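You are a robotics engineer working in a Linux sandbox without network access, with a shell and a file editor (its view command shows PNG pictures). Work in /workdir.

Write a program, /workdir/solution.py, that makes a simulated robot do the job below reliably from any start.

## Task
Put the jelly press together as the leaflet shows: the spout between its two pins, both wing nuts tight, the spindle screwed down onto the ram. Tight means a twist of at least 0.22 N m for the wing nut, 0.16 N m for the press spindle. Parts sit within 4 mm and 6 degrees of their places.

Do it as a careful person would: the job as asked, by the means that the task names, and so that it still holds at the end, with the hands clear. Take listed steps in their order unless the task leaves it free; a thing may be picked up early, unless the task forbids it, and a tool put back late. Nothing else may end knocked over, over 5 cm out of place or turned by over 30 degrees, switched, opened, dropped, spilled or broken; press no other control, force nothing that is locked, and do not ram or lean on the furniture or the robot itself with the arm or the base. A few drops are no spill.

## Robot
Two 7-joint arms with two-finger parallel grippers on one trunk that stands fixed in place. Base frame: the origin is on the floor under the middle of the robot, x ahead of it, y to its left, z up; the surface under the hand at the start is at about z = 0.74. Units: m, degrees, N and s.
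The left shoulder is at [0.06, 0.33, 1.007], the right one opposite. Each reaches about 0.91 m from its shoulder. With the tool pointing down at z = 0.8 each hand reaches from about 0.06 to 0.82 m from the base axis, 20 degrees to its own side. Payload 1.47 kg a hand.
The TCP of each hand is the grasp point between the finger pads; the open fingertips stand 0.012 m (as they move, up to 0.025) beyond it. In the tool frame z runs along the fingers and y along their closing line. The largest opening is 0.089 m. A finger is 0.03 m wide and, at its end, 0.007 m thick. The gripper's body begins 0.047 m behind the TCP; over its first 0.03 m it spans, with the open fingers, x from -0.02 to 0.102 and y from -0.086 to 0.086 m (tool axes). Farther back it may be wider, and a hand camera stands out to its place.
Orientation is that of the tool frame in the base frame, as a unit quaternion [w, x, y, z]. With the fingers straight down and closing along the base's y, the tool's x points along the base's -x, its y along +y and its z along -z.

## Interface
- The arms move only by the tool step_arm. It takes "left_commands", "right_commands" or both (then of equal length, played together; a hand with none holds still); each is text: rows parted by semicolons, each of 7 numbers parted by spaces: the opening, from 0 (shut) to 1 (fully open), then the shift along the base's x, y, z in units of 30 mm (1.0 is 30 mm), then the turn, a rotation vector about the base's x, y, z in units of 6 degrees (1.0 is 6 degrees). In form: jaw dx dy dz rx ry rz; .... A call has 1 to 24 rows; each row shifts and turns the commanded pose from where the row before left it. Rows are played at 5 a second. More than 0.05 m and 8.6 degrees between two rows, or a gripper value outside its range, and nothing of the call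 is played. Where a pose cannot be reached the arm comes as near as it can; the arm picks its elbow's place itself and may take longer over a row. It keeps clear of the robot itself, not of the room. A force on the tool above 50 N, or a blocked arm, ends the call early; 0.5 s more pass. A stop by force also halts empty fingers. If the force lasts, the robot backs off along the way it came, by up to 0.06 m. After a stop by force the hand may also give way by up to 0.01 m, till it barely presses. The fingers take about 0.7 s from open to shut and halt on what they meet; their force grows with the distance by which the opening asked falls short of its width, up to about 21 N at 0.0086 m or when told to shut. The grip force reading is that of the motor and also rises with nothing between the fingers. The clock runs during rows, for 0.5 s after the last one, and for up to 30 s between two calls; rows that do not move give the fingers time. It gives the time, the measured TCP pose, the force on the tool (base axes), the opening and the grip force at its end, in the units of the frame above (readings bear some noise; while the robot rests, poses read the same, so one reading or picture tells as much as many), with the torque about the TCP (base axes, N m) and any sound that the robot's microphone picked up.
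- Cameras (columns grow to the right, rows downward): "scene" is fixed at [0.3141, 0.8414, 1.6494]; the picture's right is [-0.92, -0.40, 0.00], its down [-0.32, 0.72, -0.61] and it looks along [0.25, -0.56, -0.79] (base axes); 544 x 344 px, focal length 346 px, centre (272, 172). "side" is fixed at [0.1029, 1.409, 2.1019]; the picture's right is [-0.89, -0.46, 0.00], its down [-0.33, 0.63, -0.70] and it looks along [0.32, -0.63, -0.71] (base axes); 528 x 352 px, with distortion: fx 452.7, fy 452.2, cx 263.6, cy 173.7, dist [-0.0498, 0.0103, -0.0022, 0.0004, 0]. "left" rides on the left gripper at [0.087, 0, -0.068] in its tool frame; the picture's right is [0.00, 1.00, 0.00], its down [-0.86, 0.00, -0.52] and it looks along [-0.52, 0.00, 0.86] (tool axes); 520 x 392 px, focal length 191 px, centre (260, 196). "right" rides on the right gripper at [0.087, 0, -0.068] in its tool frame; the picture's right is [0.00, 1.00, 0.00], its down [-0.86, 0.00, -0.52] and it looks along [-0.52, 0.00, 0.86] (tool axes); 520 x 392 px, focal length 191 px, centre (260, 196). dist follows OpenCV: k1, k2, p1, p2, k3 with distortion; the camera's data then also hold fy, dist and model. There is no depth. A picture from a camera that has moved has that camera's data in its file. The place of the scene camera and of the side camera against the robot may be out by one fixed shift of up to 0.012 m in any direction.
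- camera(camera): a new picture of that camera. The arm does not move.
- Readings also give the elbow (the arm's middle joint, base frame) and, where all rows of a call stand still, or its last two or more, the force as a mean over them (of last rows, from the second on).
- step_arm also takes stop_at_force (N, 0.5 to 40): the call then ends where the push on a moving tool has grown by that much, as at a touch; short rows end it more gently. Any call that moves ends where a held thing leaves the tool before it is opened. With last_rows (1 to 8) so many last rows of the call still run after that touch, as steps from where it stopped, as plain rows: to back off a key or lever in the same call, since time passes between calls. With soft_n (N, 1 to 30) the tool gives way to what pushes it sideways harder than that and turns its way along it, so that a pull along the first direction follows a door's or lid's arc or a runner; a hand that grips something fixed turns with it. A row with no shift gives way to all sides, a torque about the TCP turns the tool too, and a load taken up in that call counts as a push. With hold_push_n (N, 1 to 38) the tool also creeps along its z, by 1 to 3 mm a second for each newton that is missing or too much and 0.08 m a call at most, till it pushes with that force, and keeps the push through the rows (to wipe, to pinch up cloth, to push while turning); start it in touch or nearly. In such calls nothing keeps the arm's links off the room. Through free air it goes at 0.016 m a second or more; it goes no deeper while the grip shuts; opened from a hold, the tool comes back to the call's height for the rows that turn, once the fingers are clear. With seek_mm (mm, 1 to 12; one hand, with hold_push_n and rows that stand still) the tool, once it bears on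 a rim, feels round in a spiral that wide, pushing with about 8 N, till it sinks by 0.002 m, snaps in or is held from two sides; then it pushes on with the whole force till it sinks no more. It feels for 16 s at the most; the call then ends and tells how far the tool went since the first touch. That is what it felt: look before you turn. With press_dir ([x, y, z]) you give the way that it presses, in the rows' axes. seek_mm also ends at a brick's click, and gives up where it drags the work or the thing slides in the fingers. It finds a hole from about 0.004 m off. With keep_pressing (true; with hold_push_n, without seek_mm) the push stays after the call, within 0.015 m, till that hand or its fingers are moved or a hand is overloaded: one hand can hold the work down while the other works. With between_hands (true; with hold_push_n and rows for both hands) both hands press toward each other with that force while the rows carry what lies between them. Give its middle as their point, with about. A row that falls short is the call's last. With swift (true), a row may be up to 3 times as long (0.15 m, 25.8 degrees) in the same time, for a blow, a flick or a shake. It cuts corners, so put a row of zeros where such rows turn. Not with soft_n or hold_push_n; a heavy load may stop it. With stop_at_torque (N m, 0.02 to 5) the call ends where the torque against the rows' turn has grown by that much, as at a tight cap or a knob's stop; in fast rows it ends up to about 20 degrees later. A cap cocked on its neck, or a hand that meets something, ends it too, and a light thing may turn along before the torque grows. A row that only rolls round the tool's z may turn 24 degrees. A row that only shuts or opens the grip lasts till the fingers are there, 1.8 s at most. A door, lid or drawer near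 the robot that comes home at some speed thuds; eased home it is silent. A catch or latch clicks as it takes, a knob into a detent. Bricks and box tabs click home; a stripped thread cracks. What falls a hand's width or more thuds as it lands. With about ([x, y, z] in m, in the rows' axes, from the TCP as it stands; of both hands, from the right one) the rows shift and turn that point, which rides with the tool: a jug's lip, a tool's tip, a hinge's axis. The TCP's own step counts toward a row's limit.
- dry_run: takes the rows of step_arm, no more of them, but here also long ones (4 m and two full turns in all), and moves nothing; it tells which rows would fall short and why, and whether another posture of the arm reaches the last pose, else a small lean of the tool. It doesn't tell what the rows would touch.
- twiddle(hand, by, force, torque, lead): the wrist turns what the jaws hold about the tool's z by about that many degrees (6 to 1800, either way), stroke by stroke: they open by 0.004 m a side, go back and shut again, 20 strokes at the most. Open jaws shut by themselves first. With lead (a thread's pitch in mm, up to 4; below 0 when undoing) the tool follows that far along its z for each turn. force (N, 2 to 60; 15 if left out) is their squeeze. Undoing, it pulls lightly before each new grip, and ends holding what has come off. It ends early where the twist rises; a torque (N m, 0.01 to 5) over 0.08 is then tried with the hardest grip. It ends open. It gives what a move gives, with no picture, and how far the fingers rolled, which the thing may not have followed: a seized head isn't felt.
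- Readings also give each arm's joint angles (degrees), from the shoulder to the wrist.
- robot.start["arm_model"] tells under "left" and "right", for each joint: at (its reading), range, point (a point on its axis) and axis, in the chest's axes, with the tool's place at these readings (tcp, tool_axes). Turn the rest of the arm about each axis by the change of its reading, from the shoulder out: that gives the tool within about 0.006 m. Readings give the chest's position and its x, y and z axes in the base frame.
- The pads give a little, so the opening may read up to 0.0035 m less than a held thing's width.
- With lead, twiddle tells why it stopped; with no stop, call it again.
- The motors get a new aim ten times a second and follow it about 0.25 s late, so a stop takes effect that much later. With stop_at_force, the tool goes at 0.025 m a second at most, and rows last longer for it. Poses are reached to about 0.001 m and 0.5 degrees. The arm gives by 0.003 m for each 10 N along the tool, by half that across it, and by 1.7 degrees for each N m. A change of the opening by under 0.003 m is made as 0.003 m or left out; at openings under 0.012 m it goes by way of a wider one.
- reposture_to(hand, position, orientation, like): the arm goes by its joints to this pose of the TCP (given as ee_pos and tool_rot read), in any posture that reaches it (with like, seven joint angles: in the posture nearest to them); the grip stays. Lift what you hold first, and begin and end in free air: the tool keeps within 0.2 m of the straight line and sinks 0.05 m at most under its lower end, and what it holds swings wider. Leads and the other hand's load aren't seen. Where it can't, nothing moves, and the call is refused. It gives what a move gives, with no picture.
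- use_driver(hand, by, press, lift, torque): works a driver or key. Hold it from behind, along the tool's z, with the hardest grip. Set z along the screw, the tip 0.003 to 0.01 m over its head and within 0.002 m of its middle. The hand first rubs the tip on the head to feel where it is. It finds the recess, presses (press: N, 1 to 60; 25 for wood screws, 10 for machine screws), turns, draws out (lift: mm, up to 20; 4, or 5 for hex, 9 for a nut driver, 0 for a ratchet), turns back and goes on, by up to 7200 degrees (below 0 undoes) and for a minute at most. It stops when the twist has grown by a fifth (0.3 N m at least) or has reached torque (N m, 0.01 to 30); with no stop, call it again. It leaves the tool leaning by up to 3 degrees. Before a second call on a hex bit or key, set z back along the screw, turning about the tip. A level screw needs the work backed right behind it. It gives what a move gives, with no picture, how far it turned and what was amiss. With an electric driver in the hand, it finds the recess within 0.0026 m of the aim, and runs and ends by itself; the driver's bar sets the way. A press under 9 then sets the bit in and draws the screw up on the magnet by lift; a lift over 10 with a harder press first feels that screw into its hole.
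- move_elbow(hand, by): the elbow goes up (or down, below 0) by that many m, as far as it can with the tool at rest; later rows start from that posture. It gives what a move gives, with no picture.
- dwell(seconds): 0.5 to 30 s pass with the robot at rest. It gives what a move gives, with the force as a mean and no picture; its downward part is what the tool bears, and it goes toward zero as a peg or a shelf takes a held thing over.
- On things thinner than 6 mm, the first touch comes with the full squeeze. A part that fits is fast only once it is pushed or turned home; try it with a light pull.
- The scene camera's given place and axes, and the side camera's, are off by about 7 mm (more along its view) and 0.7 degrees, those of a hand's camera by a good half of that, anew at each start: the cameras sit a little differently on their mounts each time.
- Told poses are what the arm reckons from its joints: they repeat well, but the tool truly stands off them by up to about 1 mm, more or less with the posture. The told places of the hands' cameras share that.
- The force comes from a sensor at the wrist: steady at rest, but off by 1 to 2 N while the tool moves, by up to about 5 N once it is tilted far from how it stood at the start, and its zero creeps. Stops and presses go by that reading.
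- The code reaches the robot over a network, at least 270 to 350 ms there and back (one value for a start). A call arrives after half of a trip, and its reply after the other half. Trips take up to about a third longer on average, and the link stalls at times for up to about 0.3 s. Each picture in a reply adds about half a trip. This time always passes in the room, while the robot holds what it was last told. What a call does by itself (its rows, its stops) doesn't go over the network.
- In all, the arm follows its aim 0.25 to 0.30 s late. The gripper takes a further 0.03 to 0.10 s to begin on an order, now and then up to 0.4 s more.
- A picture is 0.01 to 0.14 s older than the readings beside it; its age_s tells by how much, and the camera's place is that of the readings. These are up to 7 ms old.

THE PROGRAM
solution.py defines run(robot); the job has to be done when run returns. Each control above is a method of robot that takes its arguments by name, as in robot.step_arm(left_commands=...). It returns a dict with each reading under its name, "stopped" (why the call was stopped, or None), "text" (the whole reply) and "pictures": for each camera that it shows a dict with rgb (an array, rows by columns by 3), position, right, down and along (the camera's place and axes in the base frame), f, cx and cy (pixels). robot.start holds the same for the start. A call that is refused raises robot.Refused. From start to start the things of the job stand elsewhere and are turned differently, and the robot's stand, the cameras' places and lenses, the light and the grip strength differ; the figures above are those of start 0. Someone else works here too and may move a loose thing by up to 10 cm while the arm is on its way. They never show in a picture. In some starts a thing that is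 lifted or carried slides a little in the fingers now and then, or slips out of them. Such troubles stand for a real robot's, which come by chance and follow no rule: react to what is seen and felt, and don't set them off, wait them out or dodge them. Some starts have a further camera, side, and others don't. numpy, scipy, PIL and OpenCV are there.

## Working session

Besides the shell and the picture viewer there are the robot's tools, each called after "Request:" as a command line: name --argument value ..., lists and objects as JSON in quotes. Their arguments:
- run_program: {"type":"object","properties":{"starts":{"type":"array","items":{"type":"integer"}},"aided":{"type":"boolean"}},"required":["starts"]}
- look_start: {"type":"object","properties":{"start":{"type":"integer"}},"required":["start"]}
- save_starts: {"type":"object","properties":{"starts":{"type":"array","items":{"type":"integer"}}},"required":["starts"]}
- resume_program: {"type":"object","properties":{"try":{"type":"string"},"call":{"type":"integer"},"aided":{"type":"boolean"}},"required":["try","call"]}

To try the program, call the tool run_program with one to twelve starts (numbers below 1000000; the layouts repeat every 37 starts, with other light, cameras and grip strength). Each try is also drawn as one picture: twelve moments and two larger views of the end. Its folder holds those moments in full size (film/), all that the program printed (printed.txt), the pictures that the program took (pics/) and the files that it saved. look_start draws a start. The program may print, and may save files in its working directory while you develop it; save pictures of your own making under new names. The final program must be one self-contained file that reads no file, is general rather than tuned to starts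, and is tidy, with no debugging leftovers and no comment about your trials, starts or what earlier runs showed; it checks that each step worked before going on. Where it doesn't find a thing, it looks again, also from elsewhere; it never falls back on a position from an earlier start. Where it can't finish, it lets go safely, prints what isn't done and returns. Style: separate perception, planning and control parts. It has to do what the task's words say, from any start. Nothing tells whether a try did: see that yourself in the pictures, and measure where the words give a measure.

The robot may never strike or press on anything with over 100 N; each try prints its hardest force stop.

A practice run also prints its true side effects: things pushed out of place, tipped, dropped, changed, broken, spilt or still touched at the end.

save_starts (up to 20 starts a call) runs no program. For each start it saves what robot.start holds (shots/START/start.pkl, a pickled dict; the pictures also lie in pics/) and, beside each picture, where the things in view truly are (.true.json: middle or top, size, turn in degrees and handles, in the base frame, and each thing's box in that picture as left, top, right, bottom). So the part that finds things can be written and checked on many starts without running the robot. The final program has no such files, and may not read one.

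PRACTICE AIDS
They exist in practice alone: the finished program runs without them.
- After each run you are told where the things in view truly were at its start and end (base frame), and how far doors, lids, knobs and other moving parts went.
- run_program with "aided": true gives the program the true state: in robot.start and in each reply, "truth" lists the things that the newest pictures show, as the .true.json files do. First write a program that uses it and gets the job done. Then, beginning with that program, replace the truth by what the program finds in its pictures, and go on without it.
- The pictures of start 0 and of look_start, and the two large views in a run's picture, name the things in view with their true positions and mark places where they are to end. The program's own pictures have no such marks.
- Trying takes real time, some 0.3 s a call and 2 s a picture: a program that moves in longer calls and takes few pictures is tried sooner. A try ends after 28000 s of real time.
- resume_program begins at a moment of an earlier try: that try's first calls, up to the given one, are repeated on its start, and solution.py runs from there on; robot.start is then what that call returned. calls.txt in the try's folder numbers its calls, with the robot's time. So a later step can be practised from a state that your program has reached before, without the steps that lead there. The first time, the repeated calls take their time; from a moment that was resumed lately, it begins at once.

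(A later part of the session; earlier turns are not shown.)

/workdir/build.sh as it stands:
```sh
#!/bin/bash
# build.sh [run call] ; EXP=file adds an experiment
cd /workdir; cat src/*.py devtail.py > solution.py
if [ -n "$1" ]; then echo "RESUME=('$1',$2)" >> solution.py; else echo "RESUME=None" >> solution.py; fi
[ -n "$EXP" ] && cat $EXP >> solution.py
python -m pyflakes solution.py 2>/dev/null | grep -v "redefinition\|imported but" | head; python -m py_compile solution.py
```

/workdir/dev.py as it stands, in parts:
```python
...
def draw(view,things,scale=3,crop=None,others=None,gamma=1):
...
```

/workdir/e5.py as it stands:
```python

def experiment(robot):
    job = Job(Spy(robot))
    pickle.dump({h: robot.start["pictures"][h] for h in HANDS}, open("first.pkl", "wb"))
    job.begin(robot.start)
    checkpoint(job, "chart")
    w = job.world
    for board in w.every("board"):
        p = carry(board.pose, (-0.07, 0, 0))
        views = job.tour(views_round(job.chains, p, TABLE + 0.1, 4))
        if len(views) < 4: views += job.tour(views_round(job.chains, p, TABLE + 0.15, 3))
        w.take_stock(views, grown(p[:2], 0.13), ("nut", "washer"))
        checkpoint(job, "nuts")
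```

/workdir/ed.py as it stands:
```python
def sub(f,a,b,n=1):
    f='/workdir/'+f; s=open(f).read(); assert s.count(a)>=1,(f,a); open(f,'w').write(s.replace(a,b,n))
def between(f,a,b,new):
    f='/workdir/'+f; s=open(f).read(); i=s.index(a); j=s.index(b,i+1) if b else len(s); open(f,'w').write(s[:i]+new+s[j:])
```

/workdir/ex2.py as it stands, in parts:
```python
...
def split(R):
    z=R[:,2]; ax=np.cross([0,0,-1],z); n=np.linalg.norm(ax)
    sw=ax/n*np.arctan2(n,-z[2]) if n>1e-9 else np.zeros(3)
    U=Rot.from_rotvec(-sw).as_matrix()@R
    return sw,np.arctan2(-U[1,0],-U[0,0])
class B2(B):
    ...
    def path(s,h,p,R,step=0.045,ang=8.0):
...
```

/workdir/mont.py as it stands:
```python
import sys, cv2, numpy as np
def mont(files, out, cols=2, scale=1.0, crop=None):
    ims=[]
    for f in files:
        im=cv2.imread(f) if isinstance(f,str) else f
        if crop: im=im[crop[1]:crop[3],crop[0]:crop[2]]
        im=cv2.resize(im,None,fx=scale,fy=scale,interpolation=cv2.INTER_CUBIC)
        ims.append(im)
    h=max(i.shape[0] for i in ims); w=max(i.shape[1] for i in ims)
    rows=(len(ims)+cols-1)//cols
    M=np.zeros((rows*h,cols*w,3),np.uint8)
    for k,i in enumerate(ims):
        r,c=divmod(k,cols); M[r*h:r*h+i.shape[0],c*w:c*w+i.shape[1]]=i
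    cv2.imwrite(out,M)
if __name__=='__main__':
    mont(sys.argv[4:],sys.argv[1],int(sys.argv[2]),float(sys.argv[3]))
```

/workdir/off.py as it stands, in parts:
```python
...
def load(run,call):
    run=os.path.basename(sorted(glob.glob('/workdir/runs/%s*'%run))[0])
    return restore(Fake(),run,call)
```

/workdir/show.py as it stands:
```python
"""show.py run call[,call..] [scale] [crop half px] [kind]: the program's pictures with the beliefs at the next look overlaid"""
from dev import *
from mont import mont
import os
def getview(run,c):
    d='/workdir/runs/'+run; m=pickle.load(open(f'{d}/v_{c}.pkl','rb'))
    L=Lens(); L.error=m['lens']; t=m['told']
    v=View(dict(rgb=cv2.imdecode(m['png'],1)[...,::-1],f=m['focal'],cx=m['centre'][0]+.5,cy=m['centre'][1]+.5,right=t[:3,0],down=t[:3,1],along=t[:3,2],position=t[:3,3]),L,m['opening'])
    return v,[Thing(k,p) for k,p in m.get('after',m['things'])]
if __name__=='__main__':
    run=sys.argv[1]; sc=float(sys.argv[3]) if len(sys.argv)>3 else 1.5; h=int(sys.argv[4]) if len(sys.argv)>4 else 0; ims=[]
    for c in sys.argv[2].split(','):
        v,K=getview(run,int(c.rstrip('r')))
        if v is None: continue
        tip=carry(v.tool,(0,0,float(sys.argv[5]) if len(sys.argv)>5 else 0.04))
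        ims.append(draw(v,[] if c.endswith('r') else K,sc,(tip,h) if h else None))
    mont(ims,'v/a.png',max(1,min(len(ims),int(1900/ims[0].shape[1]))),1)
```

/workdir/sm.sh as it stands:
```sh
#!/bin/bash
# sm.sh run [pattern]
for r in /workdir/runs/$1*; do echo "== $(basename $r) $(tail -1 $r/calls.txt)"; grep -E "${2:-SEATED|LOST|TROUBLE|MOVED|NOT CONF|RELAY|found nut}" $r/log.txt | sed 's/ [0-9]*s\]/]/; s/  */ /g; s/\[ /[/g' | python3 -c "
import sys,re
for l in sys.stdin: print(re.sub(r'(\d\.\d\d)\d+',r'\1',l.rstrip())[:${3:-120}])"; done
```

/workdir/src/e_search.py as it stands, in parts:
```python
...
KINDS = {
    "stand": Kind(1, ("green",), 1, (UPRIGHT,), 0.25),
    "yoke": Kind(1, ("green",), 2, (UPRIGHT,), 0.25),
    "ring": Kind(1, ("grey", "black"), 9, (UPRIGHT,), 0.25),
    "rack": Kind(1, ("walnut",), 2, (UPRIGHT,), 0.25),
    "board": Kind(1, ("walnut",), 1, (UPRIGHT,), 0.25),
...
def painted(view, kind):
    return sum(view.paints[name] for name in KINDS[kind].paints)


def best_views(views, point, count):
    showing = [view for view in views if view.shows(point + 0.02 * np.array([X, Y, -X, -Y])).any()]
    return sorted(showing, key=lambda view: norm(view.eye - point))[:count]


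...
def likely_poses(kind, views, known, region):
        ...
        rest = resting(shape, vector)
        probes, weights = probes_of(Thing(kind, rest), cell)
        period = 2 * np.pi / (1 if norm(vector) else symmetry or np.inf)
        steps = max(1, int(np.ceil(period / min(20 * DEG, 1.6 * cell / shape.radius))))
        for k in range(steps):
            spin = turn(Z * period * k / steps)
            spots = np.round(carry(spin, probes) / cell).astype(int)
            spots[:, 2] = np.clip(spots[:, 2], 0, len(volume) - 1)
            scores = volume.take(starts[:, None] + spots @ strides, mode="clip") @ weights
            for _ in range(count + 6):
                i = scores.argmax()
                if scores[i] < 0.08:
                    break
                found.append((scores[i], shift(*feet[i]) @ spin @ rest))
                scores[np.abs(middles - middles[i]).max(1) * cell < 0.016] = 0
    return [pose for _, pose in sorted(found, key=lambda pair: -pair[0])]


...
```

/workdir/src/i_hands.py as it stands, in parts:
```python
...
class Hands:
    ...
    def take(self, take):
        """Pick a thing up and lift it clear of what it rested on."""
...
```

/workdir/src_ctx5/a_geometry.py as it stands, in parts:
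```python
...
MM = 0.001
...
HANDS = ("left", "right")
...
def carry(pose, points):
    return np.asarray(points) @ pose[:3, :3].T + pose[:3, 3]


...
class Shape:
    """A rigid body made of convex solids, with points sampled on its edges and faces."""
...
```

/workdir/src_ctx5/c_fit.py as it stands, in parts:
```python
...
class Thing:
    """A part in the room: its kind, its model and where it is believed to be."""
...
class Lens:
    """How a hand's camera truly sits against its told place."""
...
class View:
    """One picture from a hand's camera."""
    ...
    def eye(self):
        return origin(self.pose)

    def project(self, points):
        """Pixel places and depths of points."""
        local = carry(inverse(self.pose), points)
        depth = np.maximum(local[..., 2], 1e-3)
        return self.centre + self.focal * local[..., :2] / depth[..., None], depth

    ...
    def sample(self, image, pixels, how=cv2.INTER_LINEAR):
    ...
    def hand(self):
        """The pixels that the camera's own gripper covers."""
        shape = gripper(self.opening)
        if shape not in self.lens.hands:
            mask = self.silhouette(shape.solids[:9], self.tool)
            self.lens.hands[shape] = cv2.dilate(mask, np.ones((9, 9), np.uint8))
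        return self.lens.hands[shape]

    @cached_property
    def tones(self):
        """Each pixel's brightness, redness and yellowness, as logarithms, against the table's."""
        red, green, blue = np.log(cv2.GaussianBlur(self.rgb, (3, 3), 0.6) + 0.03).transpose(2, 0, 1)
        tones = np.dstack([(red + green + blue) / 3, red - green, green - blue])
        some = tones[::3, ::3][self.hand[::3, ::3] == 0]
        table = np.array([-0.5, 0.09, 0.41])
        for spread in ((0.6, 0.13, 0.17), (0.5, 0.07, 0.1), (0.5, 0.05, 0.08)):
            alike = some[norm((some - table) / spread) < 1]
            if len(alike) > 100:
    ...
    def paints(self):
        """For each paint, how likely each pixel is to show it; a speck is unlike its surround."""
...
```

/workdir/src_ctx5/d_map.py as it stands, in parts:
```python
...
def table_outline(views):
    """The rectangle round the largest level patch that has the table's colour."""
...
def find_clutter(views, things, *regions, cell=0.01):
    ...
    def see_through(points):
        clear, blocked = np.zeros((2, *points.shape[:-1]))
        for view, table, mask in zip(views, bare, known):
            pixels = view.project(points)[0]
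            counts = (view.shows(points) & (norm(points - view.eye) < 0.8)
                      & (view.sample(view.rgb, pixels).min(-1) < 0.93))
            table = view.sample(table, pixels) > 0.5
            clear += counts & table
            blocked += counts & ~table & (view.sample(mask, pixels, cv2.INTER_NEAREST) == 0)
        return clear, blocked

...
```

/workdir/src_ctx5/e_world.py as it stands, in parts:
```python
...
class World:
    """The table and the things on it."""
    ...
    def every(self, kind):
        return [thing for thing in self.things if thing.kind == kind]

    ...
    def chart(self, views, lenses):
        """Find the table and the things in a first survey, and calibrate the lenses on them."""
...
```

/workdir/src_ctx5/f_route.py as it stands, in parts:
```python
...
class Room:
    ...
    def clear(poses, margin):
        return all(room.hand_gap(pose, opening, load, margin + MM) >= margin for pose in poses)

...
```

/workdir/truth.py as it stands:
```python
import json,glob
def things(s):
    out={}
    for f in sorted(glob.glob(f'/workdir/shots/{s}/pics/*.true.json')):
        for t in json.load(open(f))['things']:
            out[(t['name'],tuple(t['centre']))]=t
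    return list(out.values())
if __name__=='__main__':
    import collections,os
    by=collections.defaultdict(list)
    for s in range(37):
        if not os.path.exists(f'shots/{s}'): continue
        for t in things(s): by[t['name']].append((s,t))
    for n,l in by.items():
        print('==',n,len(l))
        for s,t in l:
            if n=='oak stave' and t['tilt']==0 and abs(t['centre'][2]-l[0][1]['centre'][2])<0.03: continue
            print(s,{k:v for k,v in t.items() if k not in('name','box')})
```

```bash
cd /workdir && cat dev.py data.py | head -80; for s in 148 149 150 151 152 153 154 155 156 157 158 159; do echo "$s $(tail -1 runs/032_start$s/calls.txt) $(tail -1 runs/032_start$s/log.txt | cut -c1-60) $(stat -c %y runs/032_start$s/log.txt | cut -c12-19)"; done; cat runs/032_start152/printed.txt; free -g
```

```text
import glob,pickle,time,sys
exec(''.join(open(f).read() for f in sorted(glob.glob('/workdir/src/*.py'))))
np.set_printoptions(precision=4,suppress=True,linewidth=170)
def draw(view,things,scale=3,crop=None,others=None,gamma=1):
    im=cv2.resize((view.rgb[...,::-1]**gamma*255).astype(np.uint8),None,fx=scale,fy=scale,interpolation=cv2.INTER_CUBIC)
    P=[]
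    for t in things:
        i=visible_edges(view,t,things if others is None else others)
        if not len(i): continue
        _,px,n,_=edge_normals(view,t,i); P.append(px)
        for p,m in zip((px+0.5)*scale-0.5,n):
            d=np.array([m[1],-m[0]])*1.5
            cv2.line(im,tuple(((p-d)*8).astype(int)),tuple(((p+d)*8).astype(int)),(255,255,0),1,cv2.LINE_AA,3)
    if crop is not None:
        c=(view.project(crop[0])[0]*scale).astype(int); h=crop[1]
        im=cv2.copyMakeBorder(im,2*h,2*h,2*h,2*h,0); c=np.clip(c,-h,np.array([520,392])*scale+h).astype(int); im=im[c[1]+h:c[1]+3*h,c[0]+h:c[0]+3*h]
    return im[::-1,::-1].copy()
def note(*a): pass
from dev import *
from truth import things as truth_things
from mont import mont
NAMES={'jelly press stand':'stand','juice pan':'pan','socket ring':'ring','oak stave':'stave','basket hoop':'hoop','wooden ram':'ram','press yoke':'yoke','thick washer':'washer'}
def from_truth(t):
    k=NAMES.get(t['name'])
    if k is None: return None
    yaw=(t['yaw']-(90 if k in('pan','ring','hoop') else 0))*DEG
    sh=SHAPES[k]; R=turn(Z*yaw); p=np.array(t['centre'])-carry(R,sh.middle)
    if abs(p[2]-TABLE)<0.002 or k=='stand': p[2]=TABLE
    th=Thing(k,shift(*p)@R); th.t=t; return th
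def truth(layout): return [x for x in map(from_truth,truth_things(layout%37)) if x]
def runs(pat='0[01][90]'): return sorted(glob.glob(f'/workdir/runs/{pat}_start*'))
def num(d): return int(d.split('start')[-1])
def load(d):
    L={h:Lens() for h in HANDS}
    return [View(s,L[s['cam']],s.get('opening',0.0888)) for s in pickle.load(open(d+'/shots.pkl','rb'))],L
def rd(n): return [d for d in runs() if num(d)==n][0]
def found(n):
    d=rd(n); V,L=load(d); E,K=pickle.load(open(d+'/found.pkl','rb'))
    for h in L: L[h].error=E[h]
    return V,L,[Thing(k,p) for k,p in K]
148 48 152.4 s camera [48 55s] CHECKPOINT nuts 01:55:20
149 46 149.3 s camera [46 54s] CHECKPOINT nuts 01:55:29
150 55 172.6 s camera [55 56s] CHECKPOINT nuts 01:55:45
151 56 174.8 s camera [56 53s] CHECKPOINT nuts 01:55:21
152 44 110.6 s camera [43 1s]    . l 13x[ 160.8 -278.7    0.3   -0.1   -0.4  -30.2 01:51:38
153 61 179.4 s camera [61 49s] CHECKPOINT nuts 01:55:45
154 53 168.5 s camera [53 57s] CHECKPOINT nuts 01:55:50
155 57 180.5 s camera [57 44s] CHECKPOINT nuts 01:55:30
156 54 160.3 s camera [54 51s] CHECKPOINT nuts 01:55:19
157 42 94.3 s camera [41 1s]    . l 14x[-129.9 -355.1   -0.1    0.    -0.2   60.3 01:51:48
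158 50 156.3 s camera [50 49s] CHECKPOINT nuts 01:55:30
159 40 104.0 s camera [39 1s]    . l 13x[-227.   226.     0.6    0.     0.2   30.  01:51:51
               total        used        free      shared  buff/cache   available
Mem:               3           0           3           0           0           3
Swap:              0           0           0
```

```bash
cd /workdir && ./sm.sh 032 "found (nut|spindle|stave|washer|ram)" 330 | grep -v "^== .*15[279]" | cut -c1-330 | awk '!/found stave/ && !/found ram/'
```

```text
[37] found spindle [((0.67), ([0.69, -0.22, 0.78]), 0)]
[37] found washer [((0.78), ([0.60, -0.24, 0.75]), 0), ((0.77), ([0.65 , -0.23, 0.75]), 0)]
[48] found nut [((0.71), ([0.50, -0.26, 0.76 ]), 0), ((0.54), ([0.55, -0.26, 0.75]), 98), ((0.34), ([0.65, -0.23, 0.75]), 98)]
== 032_start149 46 149.3 s camera
[35] found spindle [((0.63), ([0.69 , -0.09, 0.78]), 0)]
[35] found washer [((0.79), ([0.60, -0.09, 0.75]), 0), ((0.74), ([0.64, -0.09, 0.75]), 0)]
[46] found nut [((0.73), ([0.54, -0.1 , 0.75]), 0), ((0.44), ([0.53 , 0.00, 0.75]), 98), ((0.23), ([0.50, -0.02, 0.75]), 0)]
== 032_start150 55 172.6 s camera
[41] found spindle [((0.56), ([0.85, -0.17, 0.76]), 90), ((0.02), ([0.68, -0.14, 0.78]), 0)]
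[41] found washer [((0.76), ([0.6 , -0.14, 0.75]), 0), ((0.74), ([0.64, -0.14, 0.75]), 0)]
[55] found nut [((0.68), ([0.49, -0.15 , 0.75]), 0), ((0.34), ([0.56, -0.12, 0.75]), 98), ((0.26), ([0.64 , -0.14, 0.76]), 98)]
== 032_start151 56 174.8 s camera
[42] found spindle [((0.62), ([0.62, -0.15, 0.78]), 0)]
[42] found washer [((0.79), ([0.53, -0.15, 0.75]), 0), ((0.76), ([0.57, -0.15, 0.75]), 0)]
[56] found nut [((0.56), ([0.48, -0.15 , 0.75]), 0), ((0.27), ([0.33, -0.13, 0.75]), 0), ((0.2), ([0.53, -0.15, 0.75]), 98)]
== 032_start153 61 179.4 s camera
[47] found spindle [((0.69), ([0.59 , -0.15 , 0.78]), 0)]
[47] found washer [((0.78), ([0.54, -0.15 , 0.75]), 0), ((0.77), ([0.50, -0.15 , 0.75]), 0)]
[61] found nut [((0.69), ([0.45 , -0.15 , 0.75]), 0), ((0.61), ([0.34, -0.16, 0.74]), 98)]
== 032_start154 53 168.5 s camera
[37] found spindle [((0.44), ([0.75, -0.15, 0.76]), 90), ((0.01), ([0.64 , -0.14 , 0.78]), 0)]
[37] found washer [((0.76), ([0.55, -0.14, 0.75]), 0), ((0.76), ([0.59, -0.14 , 0.75]), 0)]
[53] found nut [((0.61), ([0.50, -0.14 , 0.75]), 0), ((0.35), ([0.45, -0.16 , 0.75]), 98), ((0.29), ([0.43, -0.03, 0.75]), 98)]
== 032_start155 57 180.5 s camera
[43] found spindle [((0.71), ([0.55, -0.11, 0.78]), 0)]
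[43] found washer [((0.77), ([0.46, -0.10, 0.75]), 0), ((0.73), ([0.50, -0.11, 0.75]), 0)]
[57] found nut [((0.75), ([0.36 , -0.10, 0.75]), 0), ((0.71), ([0.41, -0.10, 0.75]), 0)]
== 032_start156 54 160.3 s camera
[40] found spindle [((0.58), ([0.66, -0.21, 0.76]), 90), ((0.1), ([0.64 , -0.25 , 0.78]), 0)]
[40] found washer [((0.75), ([0.59, -0.25 , 0.75]), 0), ((0.74), ([0.55, -0.25 , 0.75]), 0)]
[54] found nut [((0.76), ([0.44, -0.25, 0.75]), 0), ((0.72), ([0.5 , -0.25 , 0.75]), 0)]
== 032_start158 50 156.3 s camera
[37] found spindle [((0.53), ([0.83, -0.11, 0.76]), 90), ((0.03), ([0.63, -0.19, 0.78]), 0)]
[37] found washer [((0.76), ([0.59, -0.19, 0.75]), 0), ((0.75), ([0.55 , -0.19, 0.75]), 0)]
[50] found nut [((0.63), ([0.44, -0.19, 0.75]), 0), ((0.62), ([0.5 , -0.2 , 0.75]), 0), ((0.25), ([0.54, -0.09, 0.77]), 98)]
```

```bash
cd /workdir && grep -n "paints\|tones\|painted" src/*.py | grep -v "^src/e_search.py:1[0-9]:" ; cat > sv2.py <<'EOF'
"""load survey test bed runs"""
from show import *
import glob,re
def bed(layout):
    for d in sorted(glob.glob('/workdir/runs/03[2-9]_start*'))[::-1]:
        if int(d.split('start')[-1])%37==layout and len(glob.glob(d+'/ck_*'))>=2 and os.path.exists(d+'/first.pkl'): return os.path.basename(d)
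def cks(run): return sorted(int(re.findall(r'ck_(\d+)',f)[0]) for f in glob.glob('/workdir/runs/%s/ck_*'%run))
def vs(run): return sorted(int(re.findall(r'v_(\d+)',f)[0]) for f in glob.glob('/workdir/runs/%s/v_*'%run))
def world(run,c):
    st=pickle.load(open('/workdir/runs/%s/ck_%d.pkl'%(run,c),'rb')); W=World(); W.outline=st['outline']
    W.things=[Thing(k,p,Shape(s,6*MM) if s else None) for k,p,f,s in st['things']]
    return W,st
def allviews(run):
    a,b=cks(run)[:2]; W,st=world(run,a); L={h:Lens() for h in HANDS}
    for h in L: L[h].error=st['arms'][h][0]
    far,near=[],[]
    first=pickle.load(open('/workdir/runs/%s/first.pkl'%run,'rb'))
    for h in HANDS: far.append(View(first[h],L[h],0.0888))
    for c in vs(run):
        v,_=getview(run,c); v.lens=L[pickle.load(open('/workdir/runs/%s/v_%d.pkl'%(run,c),'rb'))['hand']]
        (far if c<=a else near).append(v)
    return W,far,near,L
if __name__=='__main__':
    ims=[]
    for n in map(int,sys.argv[1:]):
        run=bed(n); W,far,near,L=allviews(run); W,_=world(run,cks(run)[1])
        b=W.every('board')[0]
        for v in near[:4]: ims.append(draw(v,W.every('nut'),1.5,(carry(b.pose,(-0.08,0,0)),230)))
    mont(ims,'v/a.png',4,1)
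EOF
python sv2.py 1 2 3 6
```

```text
src/c_fit.py:163:    def tones(self):
src/c_fit.py:166:        tones = np.dstack([(red + green + blue) / 3, red - green, green - blue])
src/c_fit.py:167:        some = tones[::3, ::3][self.hand[::3, ::3] == 0]
src/c_fit.py:173:        return (tones - table).astype(np.float32)
src/c_fit.py:176:    def paints(self):
src/c_fit.py:178:        light, red, yellow = self.tones.transpose(2, 0, 1)
src/c_fit.py:187:        paints = {name: (value / total).astype(np.float32) for name, value in odds.items()}
src/c_fit.py:190:        paints["speck"] = 1 - np.exp(-np.sum(contrast ** 2, -1) / np.float32(0.12))
src/c_fit.py:191:        return paints
src/d_map.py:33:        votes += weight * (view.sample(view.paints["table"], pixels) > 0.5)
src/d_map.py:46:    bare = [(view.paints["table"] > 0.5).astype(np.float32) for view in views]
src/e_search.py:7:# How many there are of a kind; its paints; how many turns about its z leave it the same (0 if it
src/e_search.py:9:Kind = namedtuple("Kind", "count paints symmetry rests least")
src/e_search.py:36:def painted(view, kind):
src/e_search.py:37:    return sum(view.paints[name] for name in KINDS[kind].paints)
src/e_search.py:76:    """Poses within a convex region at which the kind's paints fill its model, best first."""
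src/e_search.py:77:    shape, (count, paints, symmetry, rests, _) = SHAPES[kind], KINDS[kind]
src/e_search.py:80:    masked = [thing for thing in known if thing.kind not in SUPPORTS or "walnut" in paints]
src/e_search.py:82:    images = [np.maximum(painted(view, kind), 0.3 - 0.3 * view.paints["table"])
src/e_search.py:83:              if kind != "nut" else painted(view, kind) for view in views]
src/e_search.py:117:    """The share of the thing's expected surface that shows its paints."""
src/e_search.py:124:        marks.append(view.sample(painted(view, thing.kind), view.project(shown)[0]))
```

View /workdir/v/a.png

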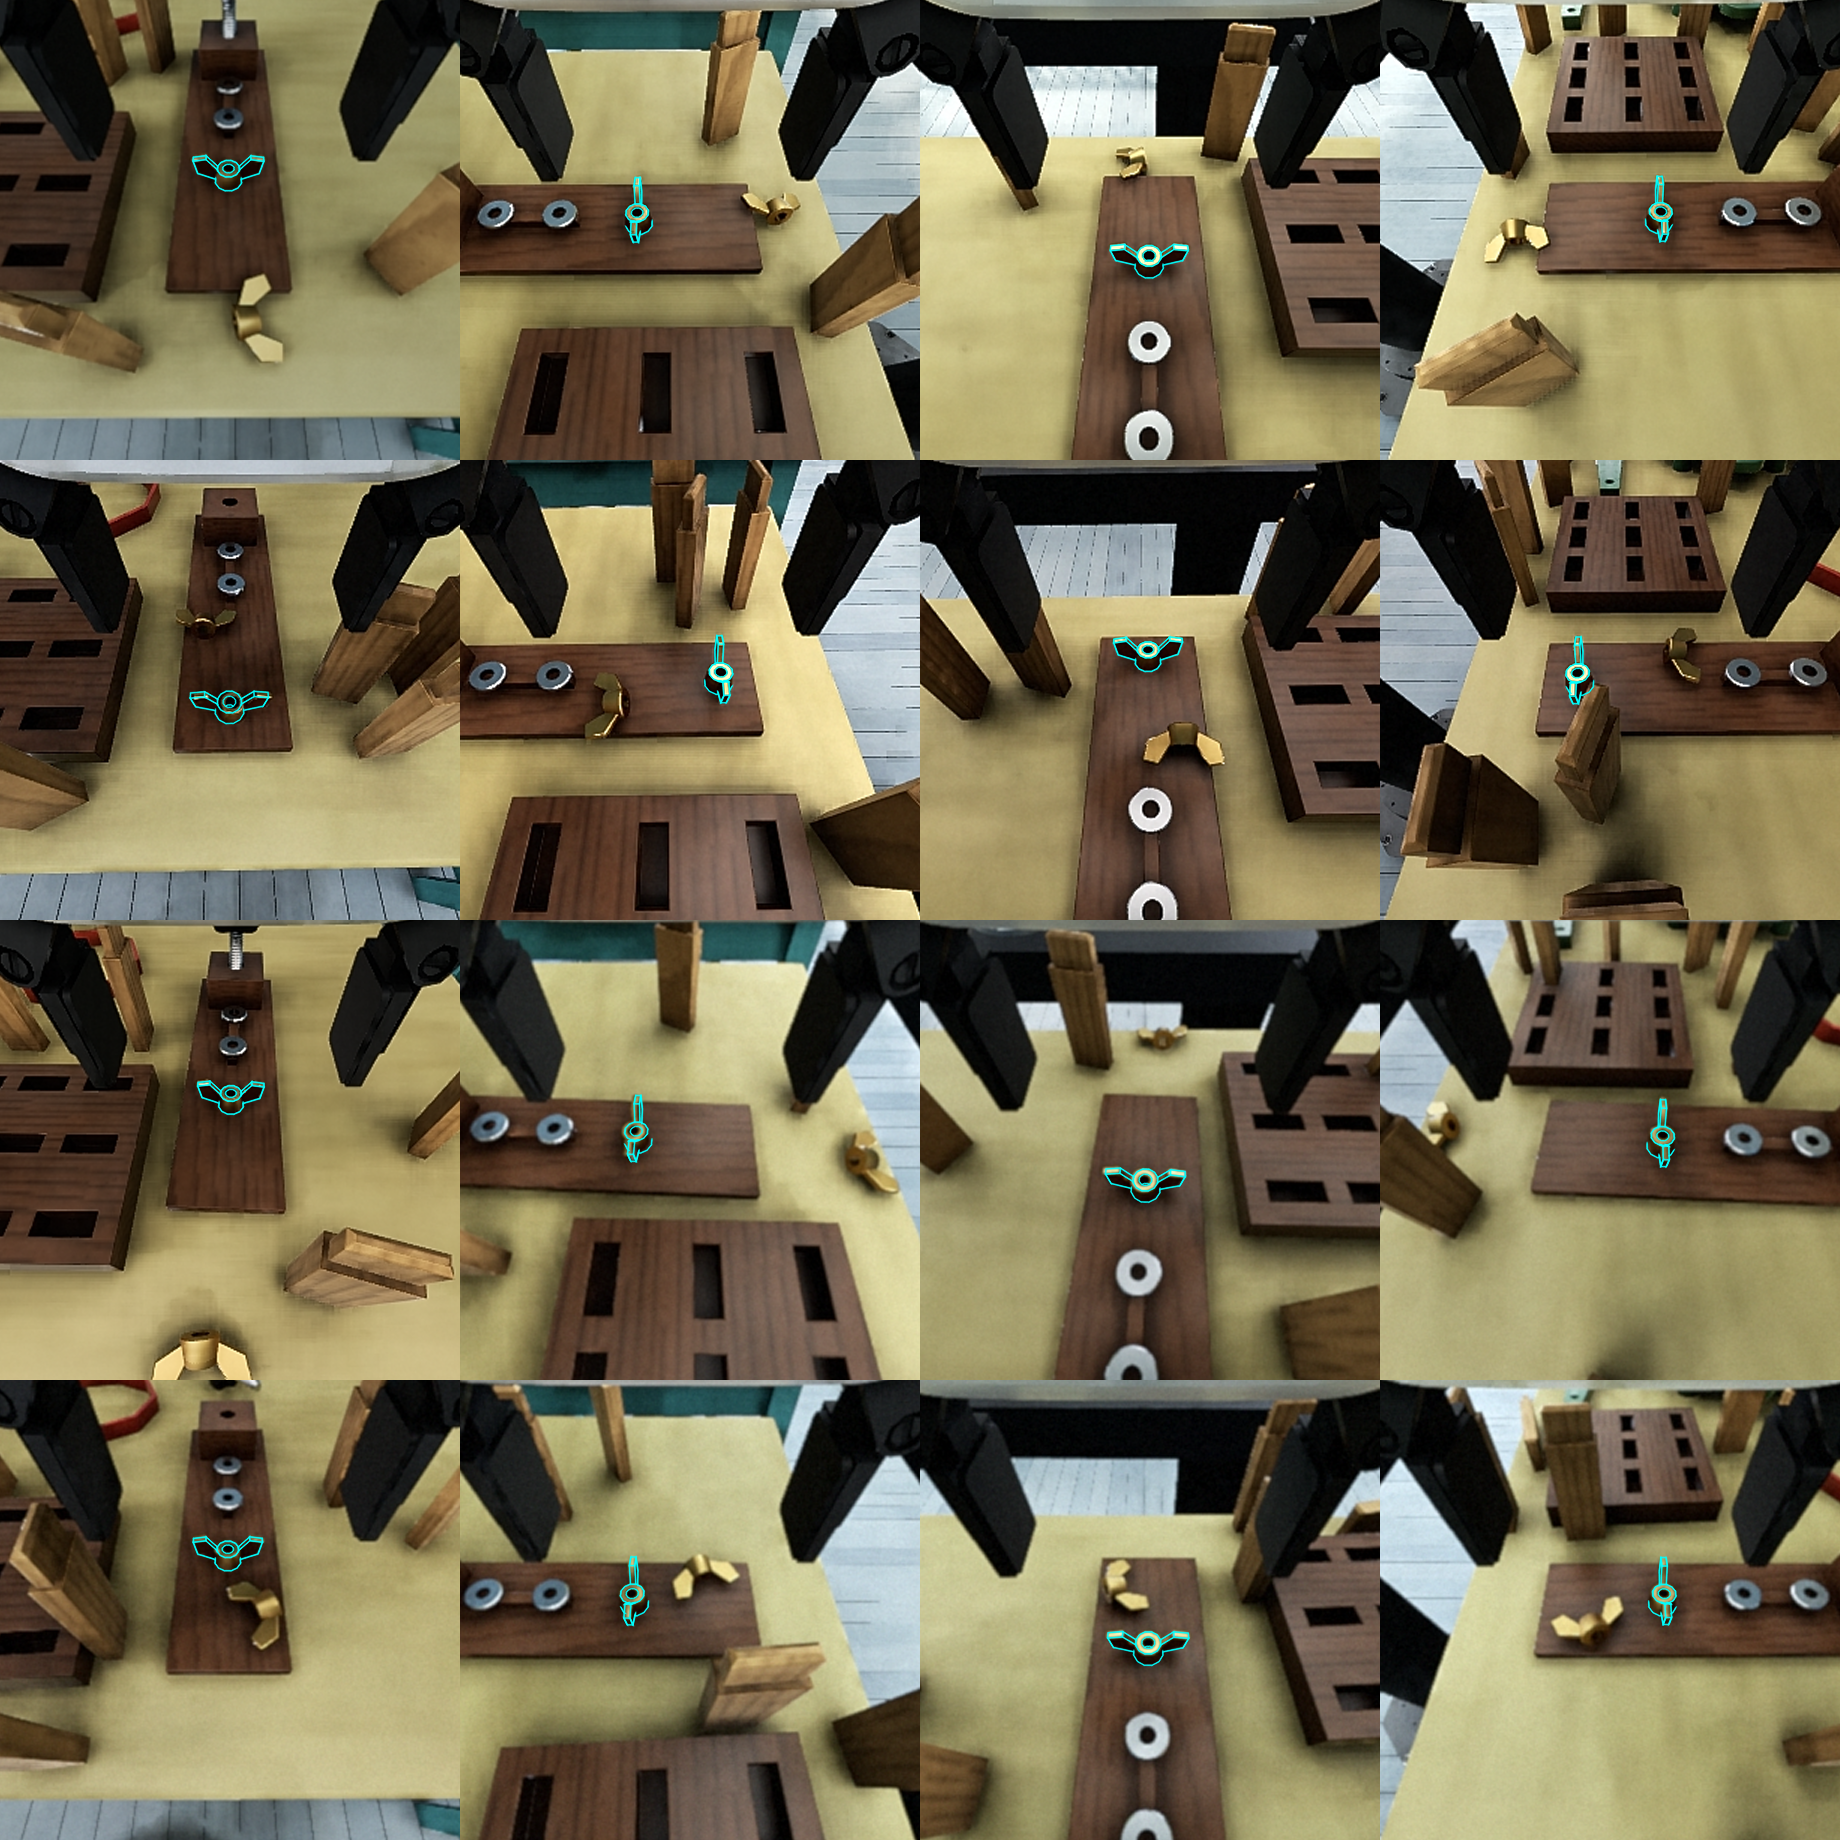

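```bash
cd /workdir && cp -r src src_ctx6 && python - <<'EOF'
from ed import *
sub('src/c_fit.py','''    @cached_property
    def tones(self):''','''    def tones(self):''')
sub('src/c_fit.py','self.tones.transpose','self.tones().transpose')
sub('src/c_fit.py','''        paints = {name: (value / total).astype(np.float32) for name, value in odds.items()}
''','''        paints = {name: value / total for name, value in odds.items()}
''')
sub('src/c_fit.py','''        return paints
''','''        return {name: (255 * share).astype(np.uint8) for name, share in paints.items()}

    def paint(self, names, pixels=None):
        """How likely some pixels, or all, are to show any of the named paints."""
        return sum(self.paints[name] if pixels is None else self.sample(self.paints[name], pixels)
                   for name in names) / np.float32(255)
''')
sub('src/d_map.py','view.sample(view.paints["table"], pixels) > 0.5','view.paint(["table"], pixels) > 0.5')
sub('src/d_map.py','''    bare = [(view.paints["table"] > 0.5).astype(np.float32) for view in views]
''','')
sub('src/d_map.py','for view, table, mask in zip(views, bare, known):','for view, mask in zip(views, known):')
sub('src/d_map.py','table = view.sample(table, pixels) > 0.5','table = view.paint(["table"], pixels) > 0.5')
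between('src/e_search.py','def painted(','def best_views','')
sub('src/e_search.py','''    images = [np.maximum(painted(view, kind), 0.3 - 0.3 * view.paints["table"])
              if kind != "nut" else painted(view, kind) for view in views]
''','''    images = (np.maximum(view.paint(paints), 0.3 * (kind != "nut") * (1 - view.paint(["table"])))
              for view in views)
''')
sub('src/e_search.py','view.sample(painted(view, thing.kind), view.project(shown)[0])','view.paint(KINDS[thing.kind].paints, view.project(shown)[0])')
sub('src/e_search.py','''            scores = volume.take(starts[:, None] + spots @ strides, mode="clip") @ weights
''','''            scores = sum(weight * volume.take(starts + offset, mode="clip")
                         for weight, offset in zip(weights, spots @ strides))
''')
EOF
cat > t18.py <<'EOF'
from sv2 import *
import resource,dev
dev.note=lambda *a: print(*a)
rss=lambda: resource.getrusage(resource.RUSAGE_SELF).ru_maxrss//1024
print(rss())
W0,far,near,L=allviews(bed(int(sys.argv[1]))); print(rss())
for l in L.values(): l.error=np.eye(4); l.hands.clear()
W=World(); W.outline=table_outline(far); print(rss()); t=time.time()
W.chart(far,list(L.values())); print(rss(),time.time()-t)
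EOF
export OMP_NUM_THREADS=1; python t18.py 2 | cut -c1-150
```

```text
89
137
194
found stand [(np.float64(0.53), array([0.67 , 0.262, 0.845]), 0)]
found yoke [(np.float64(0.45), array([0.508, 0.231, 0.751]), 0)]
found ring [(np.float64(0.53), array([0.774, 0.493, 0.749]), 0)]
found rack [(np.float64(0.49), array([ 0.533, -0.   ,  0.751]), 0)]
found board [(np.float64(0.54), array([ 0.595, -0.15 ,  0.758]), 0)]
found hoop [(np.float64(0.41), array([ 0.75 , -0.004,  0.748]), 0)]
found pan [(np.float64(0.55), array([0.541, 0.624, 0.75 ]), 0)]
found stave [(np.float64(0.69), array([0.449, 0.211, 0.788]), 0), (np.float64(0.67), array([0.453, 0.107, 0.788]), 0), (np.float64(0.66), array([0.621
found ram [(np.float64(0.73), array([0.818, 0.686, 0.788]), 0)]
found spindle [(np.float64(0.56), array([ 0.853, -0.172,  0.763]), 90), (np.float64(0.02), array([ 0.689, -0.149,  0.788]), 0)]
found washer [(np.float64(0.76), array([ 0.6  , -0.149,  0.758]), 0), (np.float64(0.74), array([ 0.642, -0.149,  0.758]), 0)]
306 31.15602707862854
```

```bash
cd /workdir && sed -i '/take_stock/d' e5.py && EXP=e5.py ./build.sh
```

```text
(no output)
```

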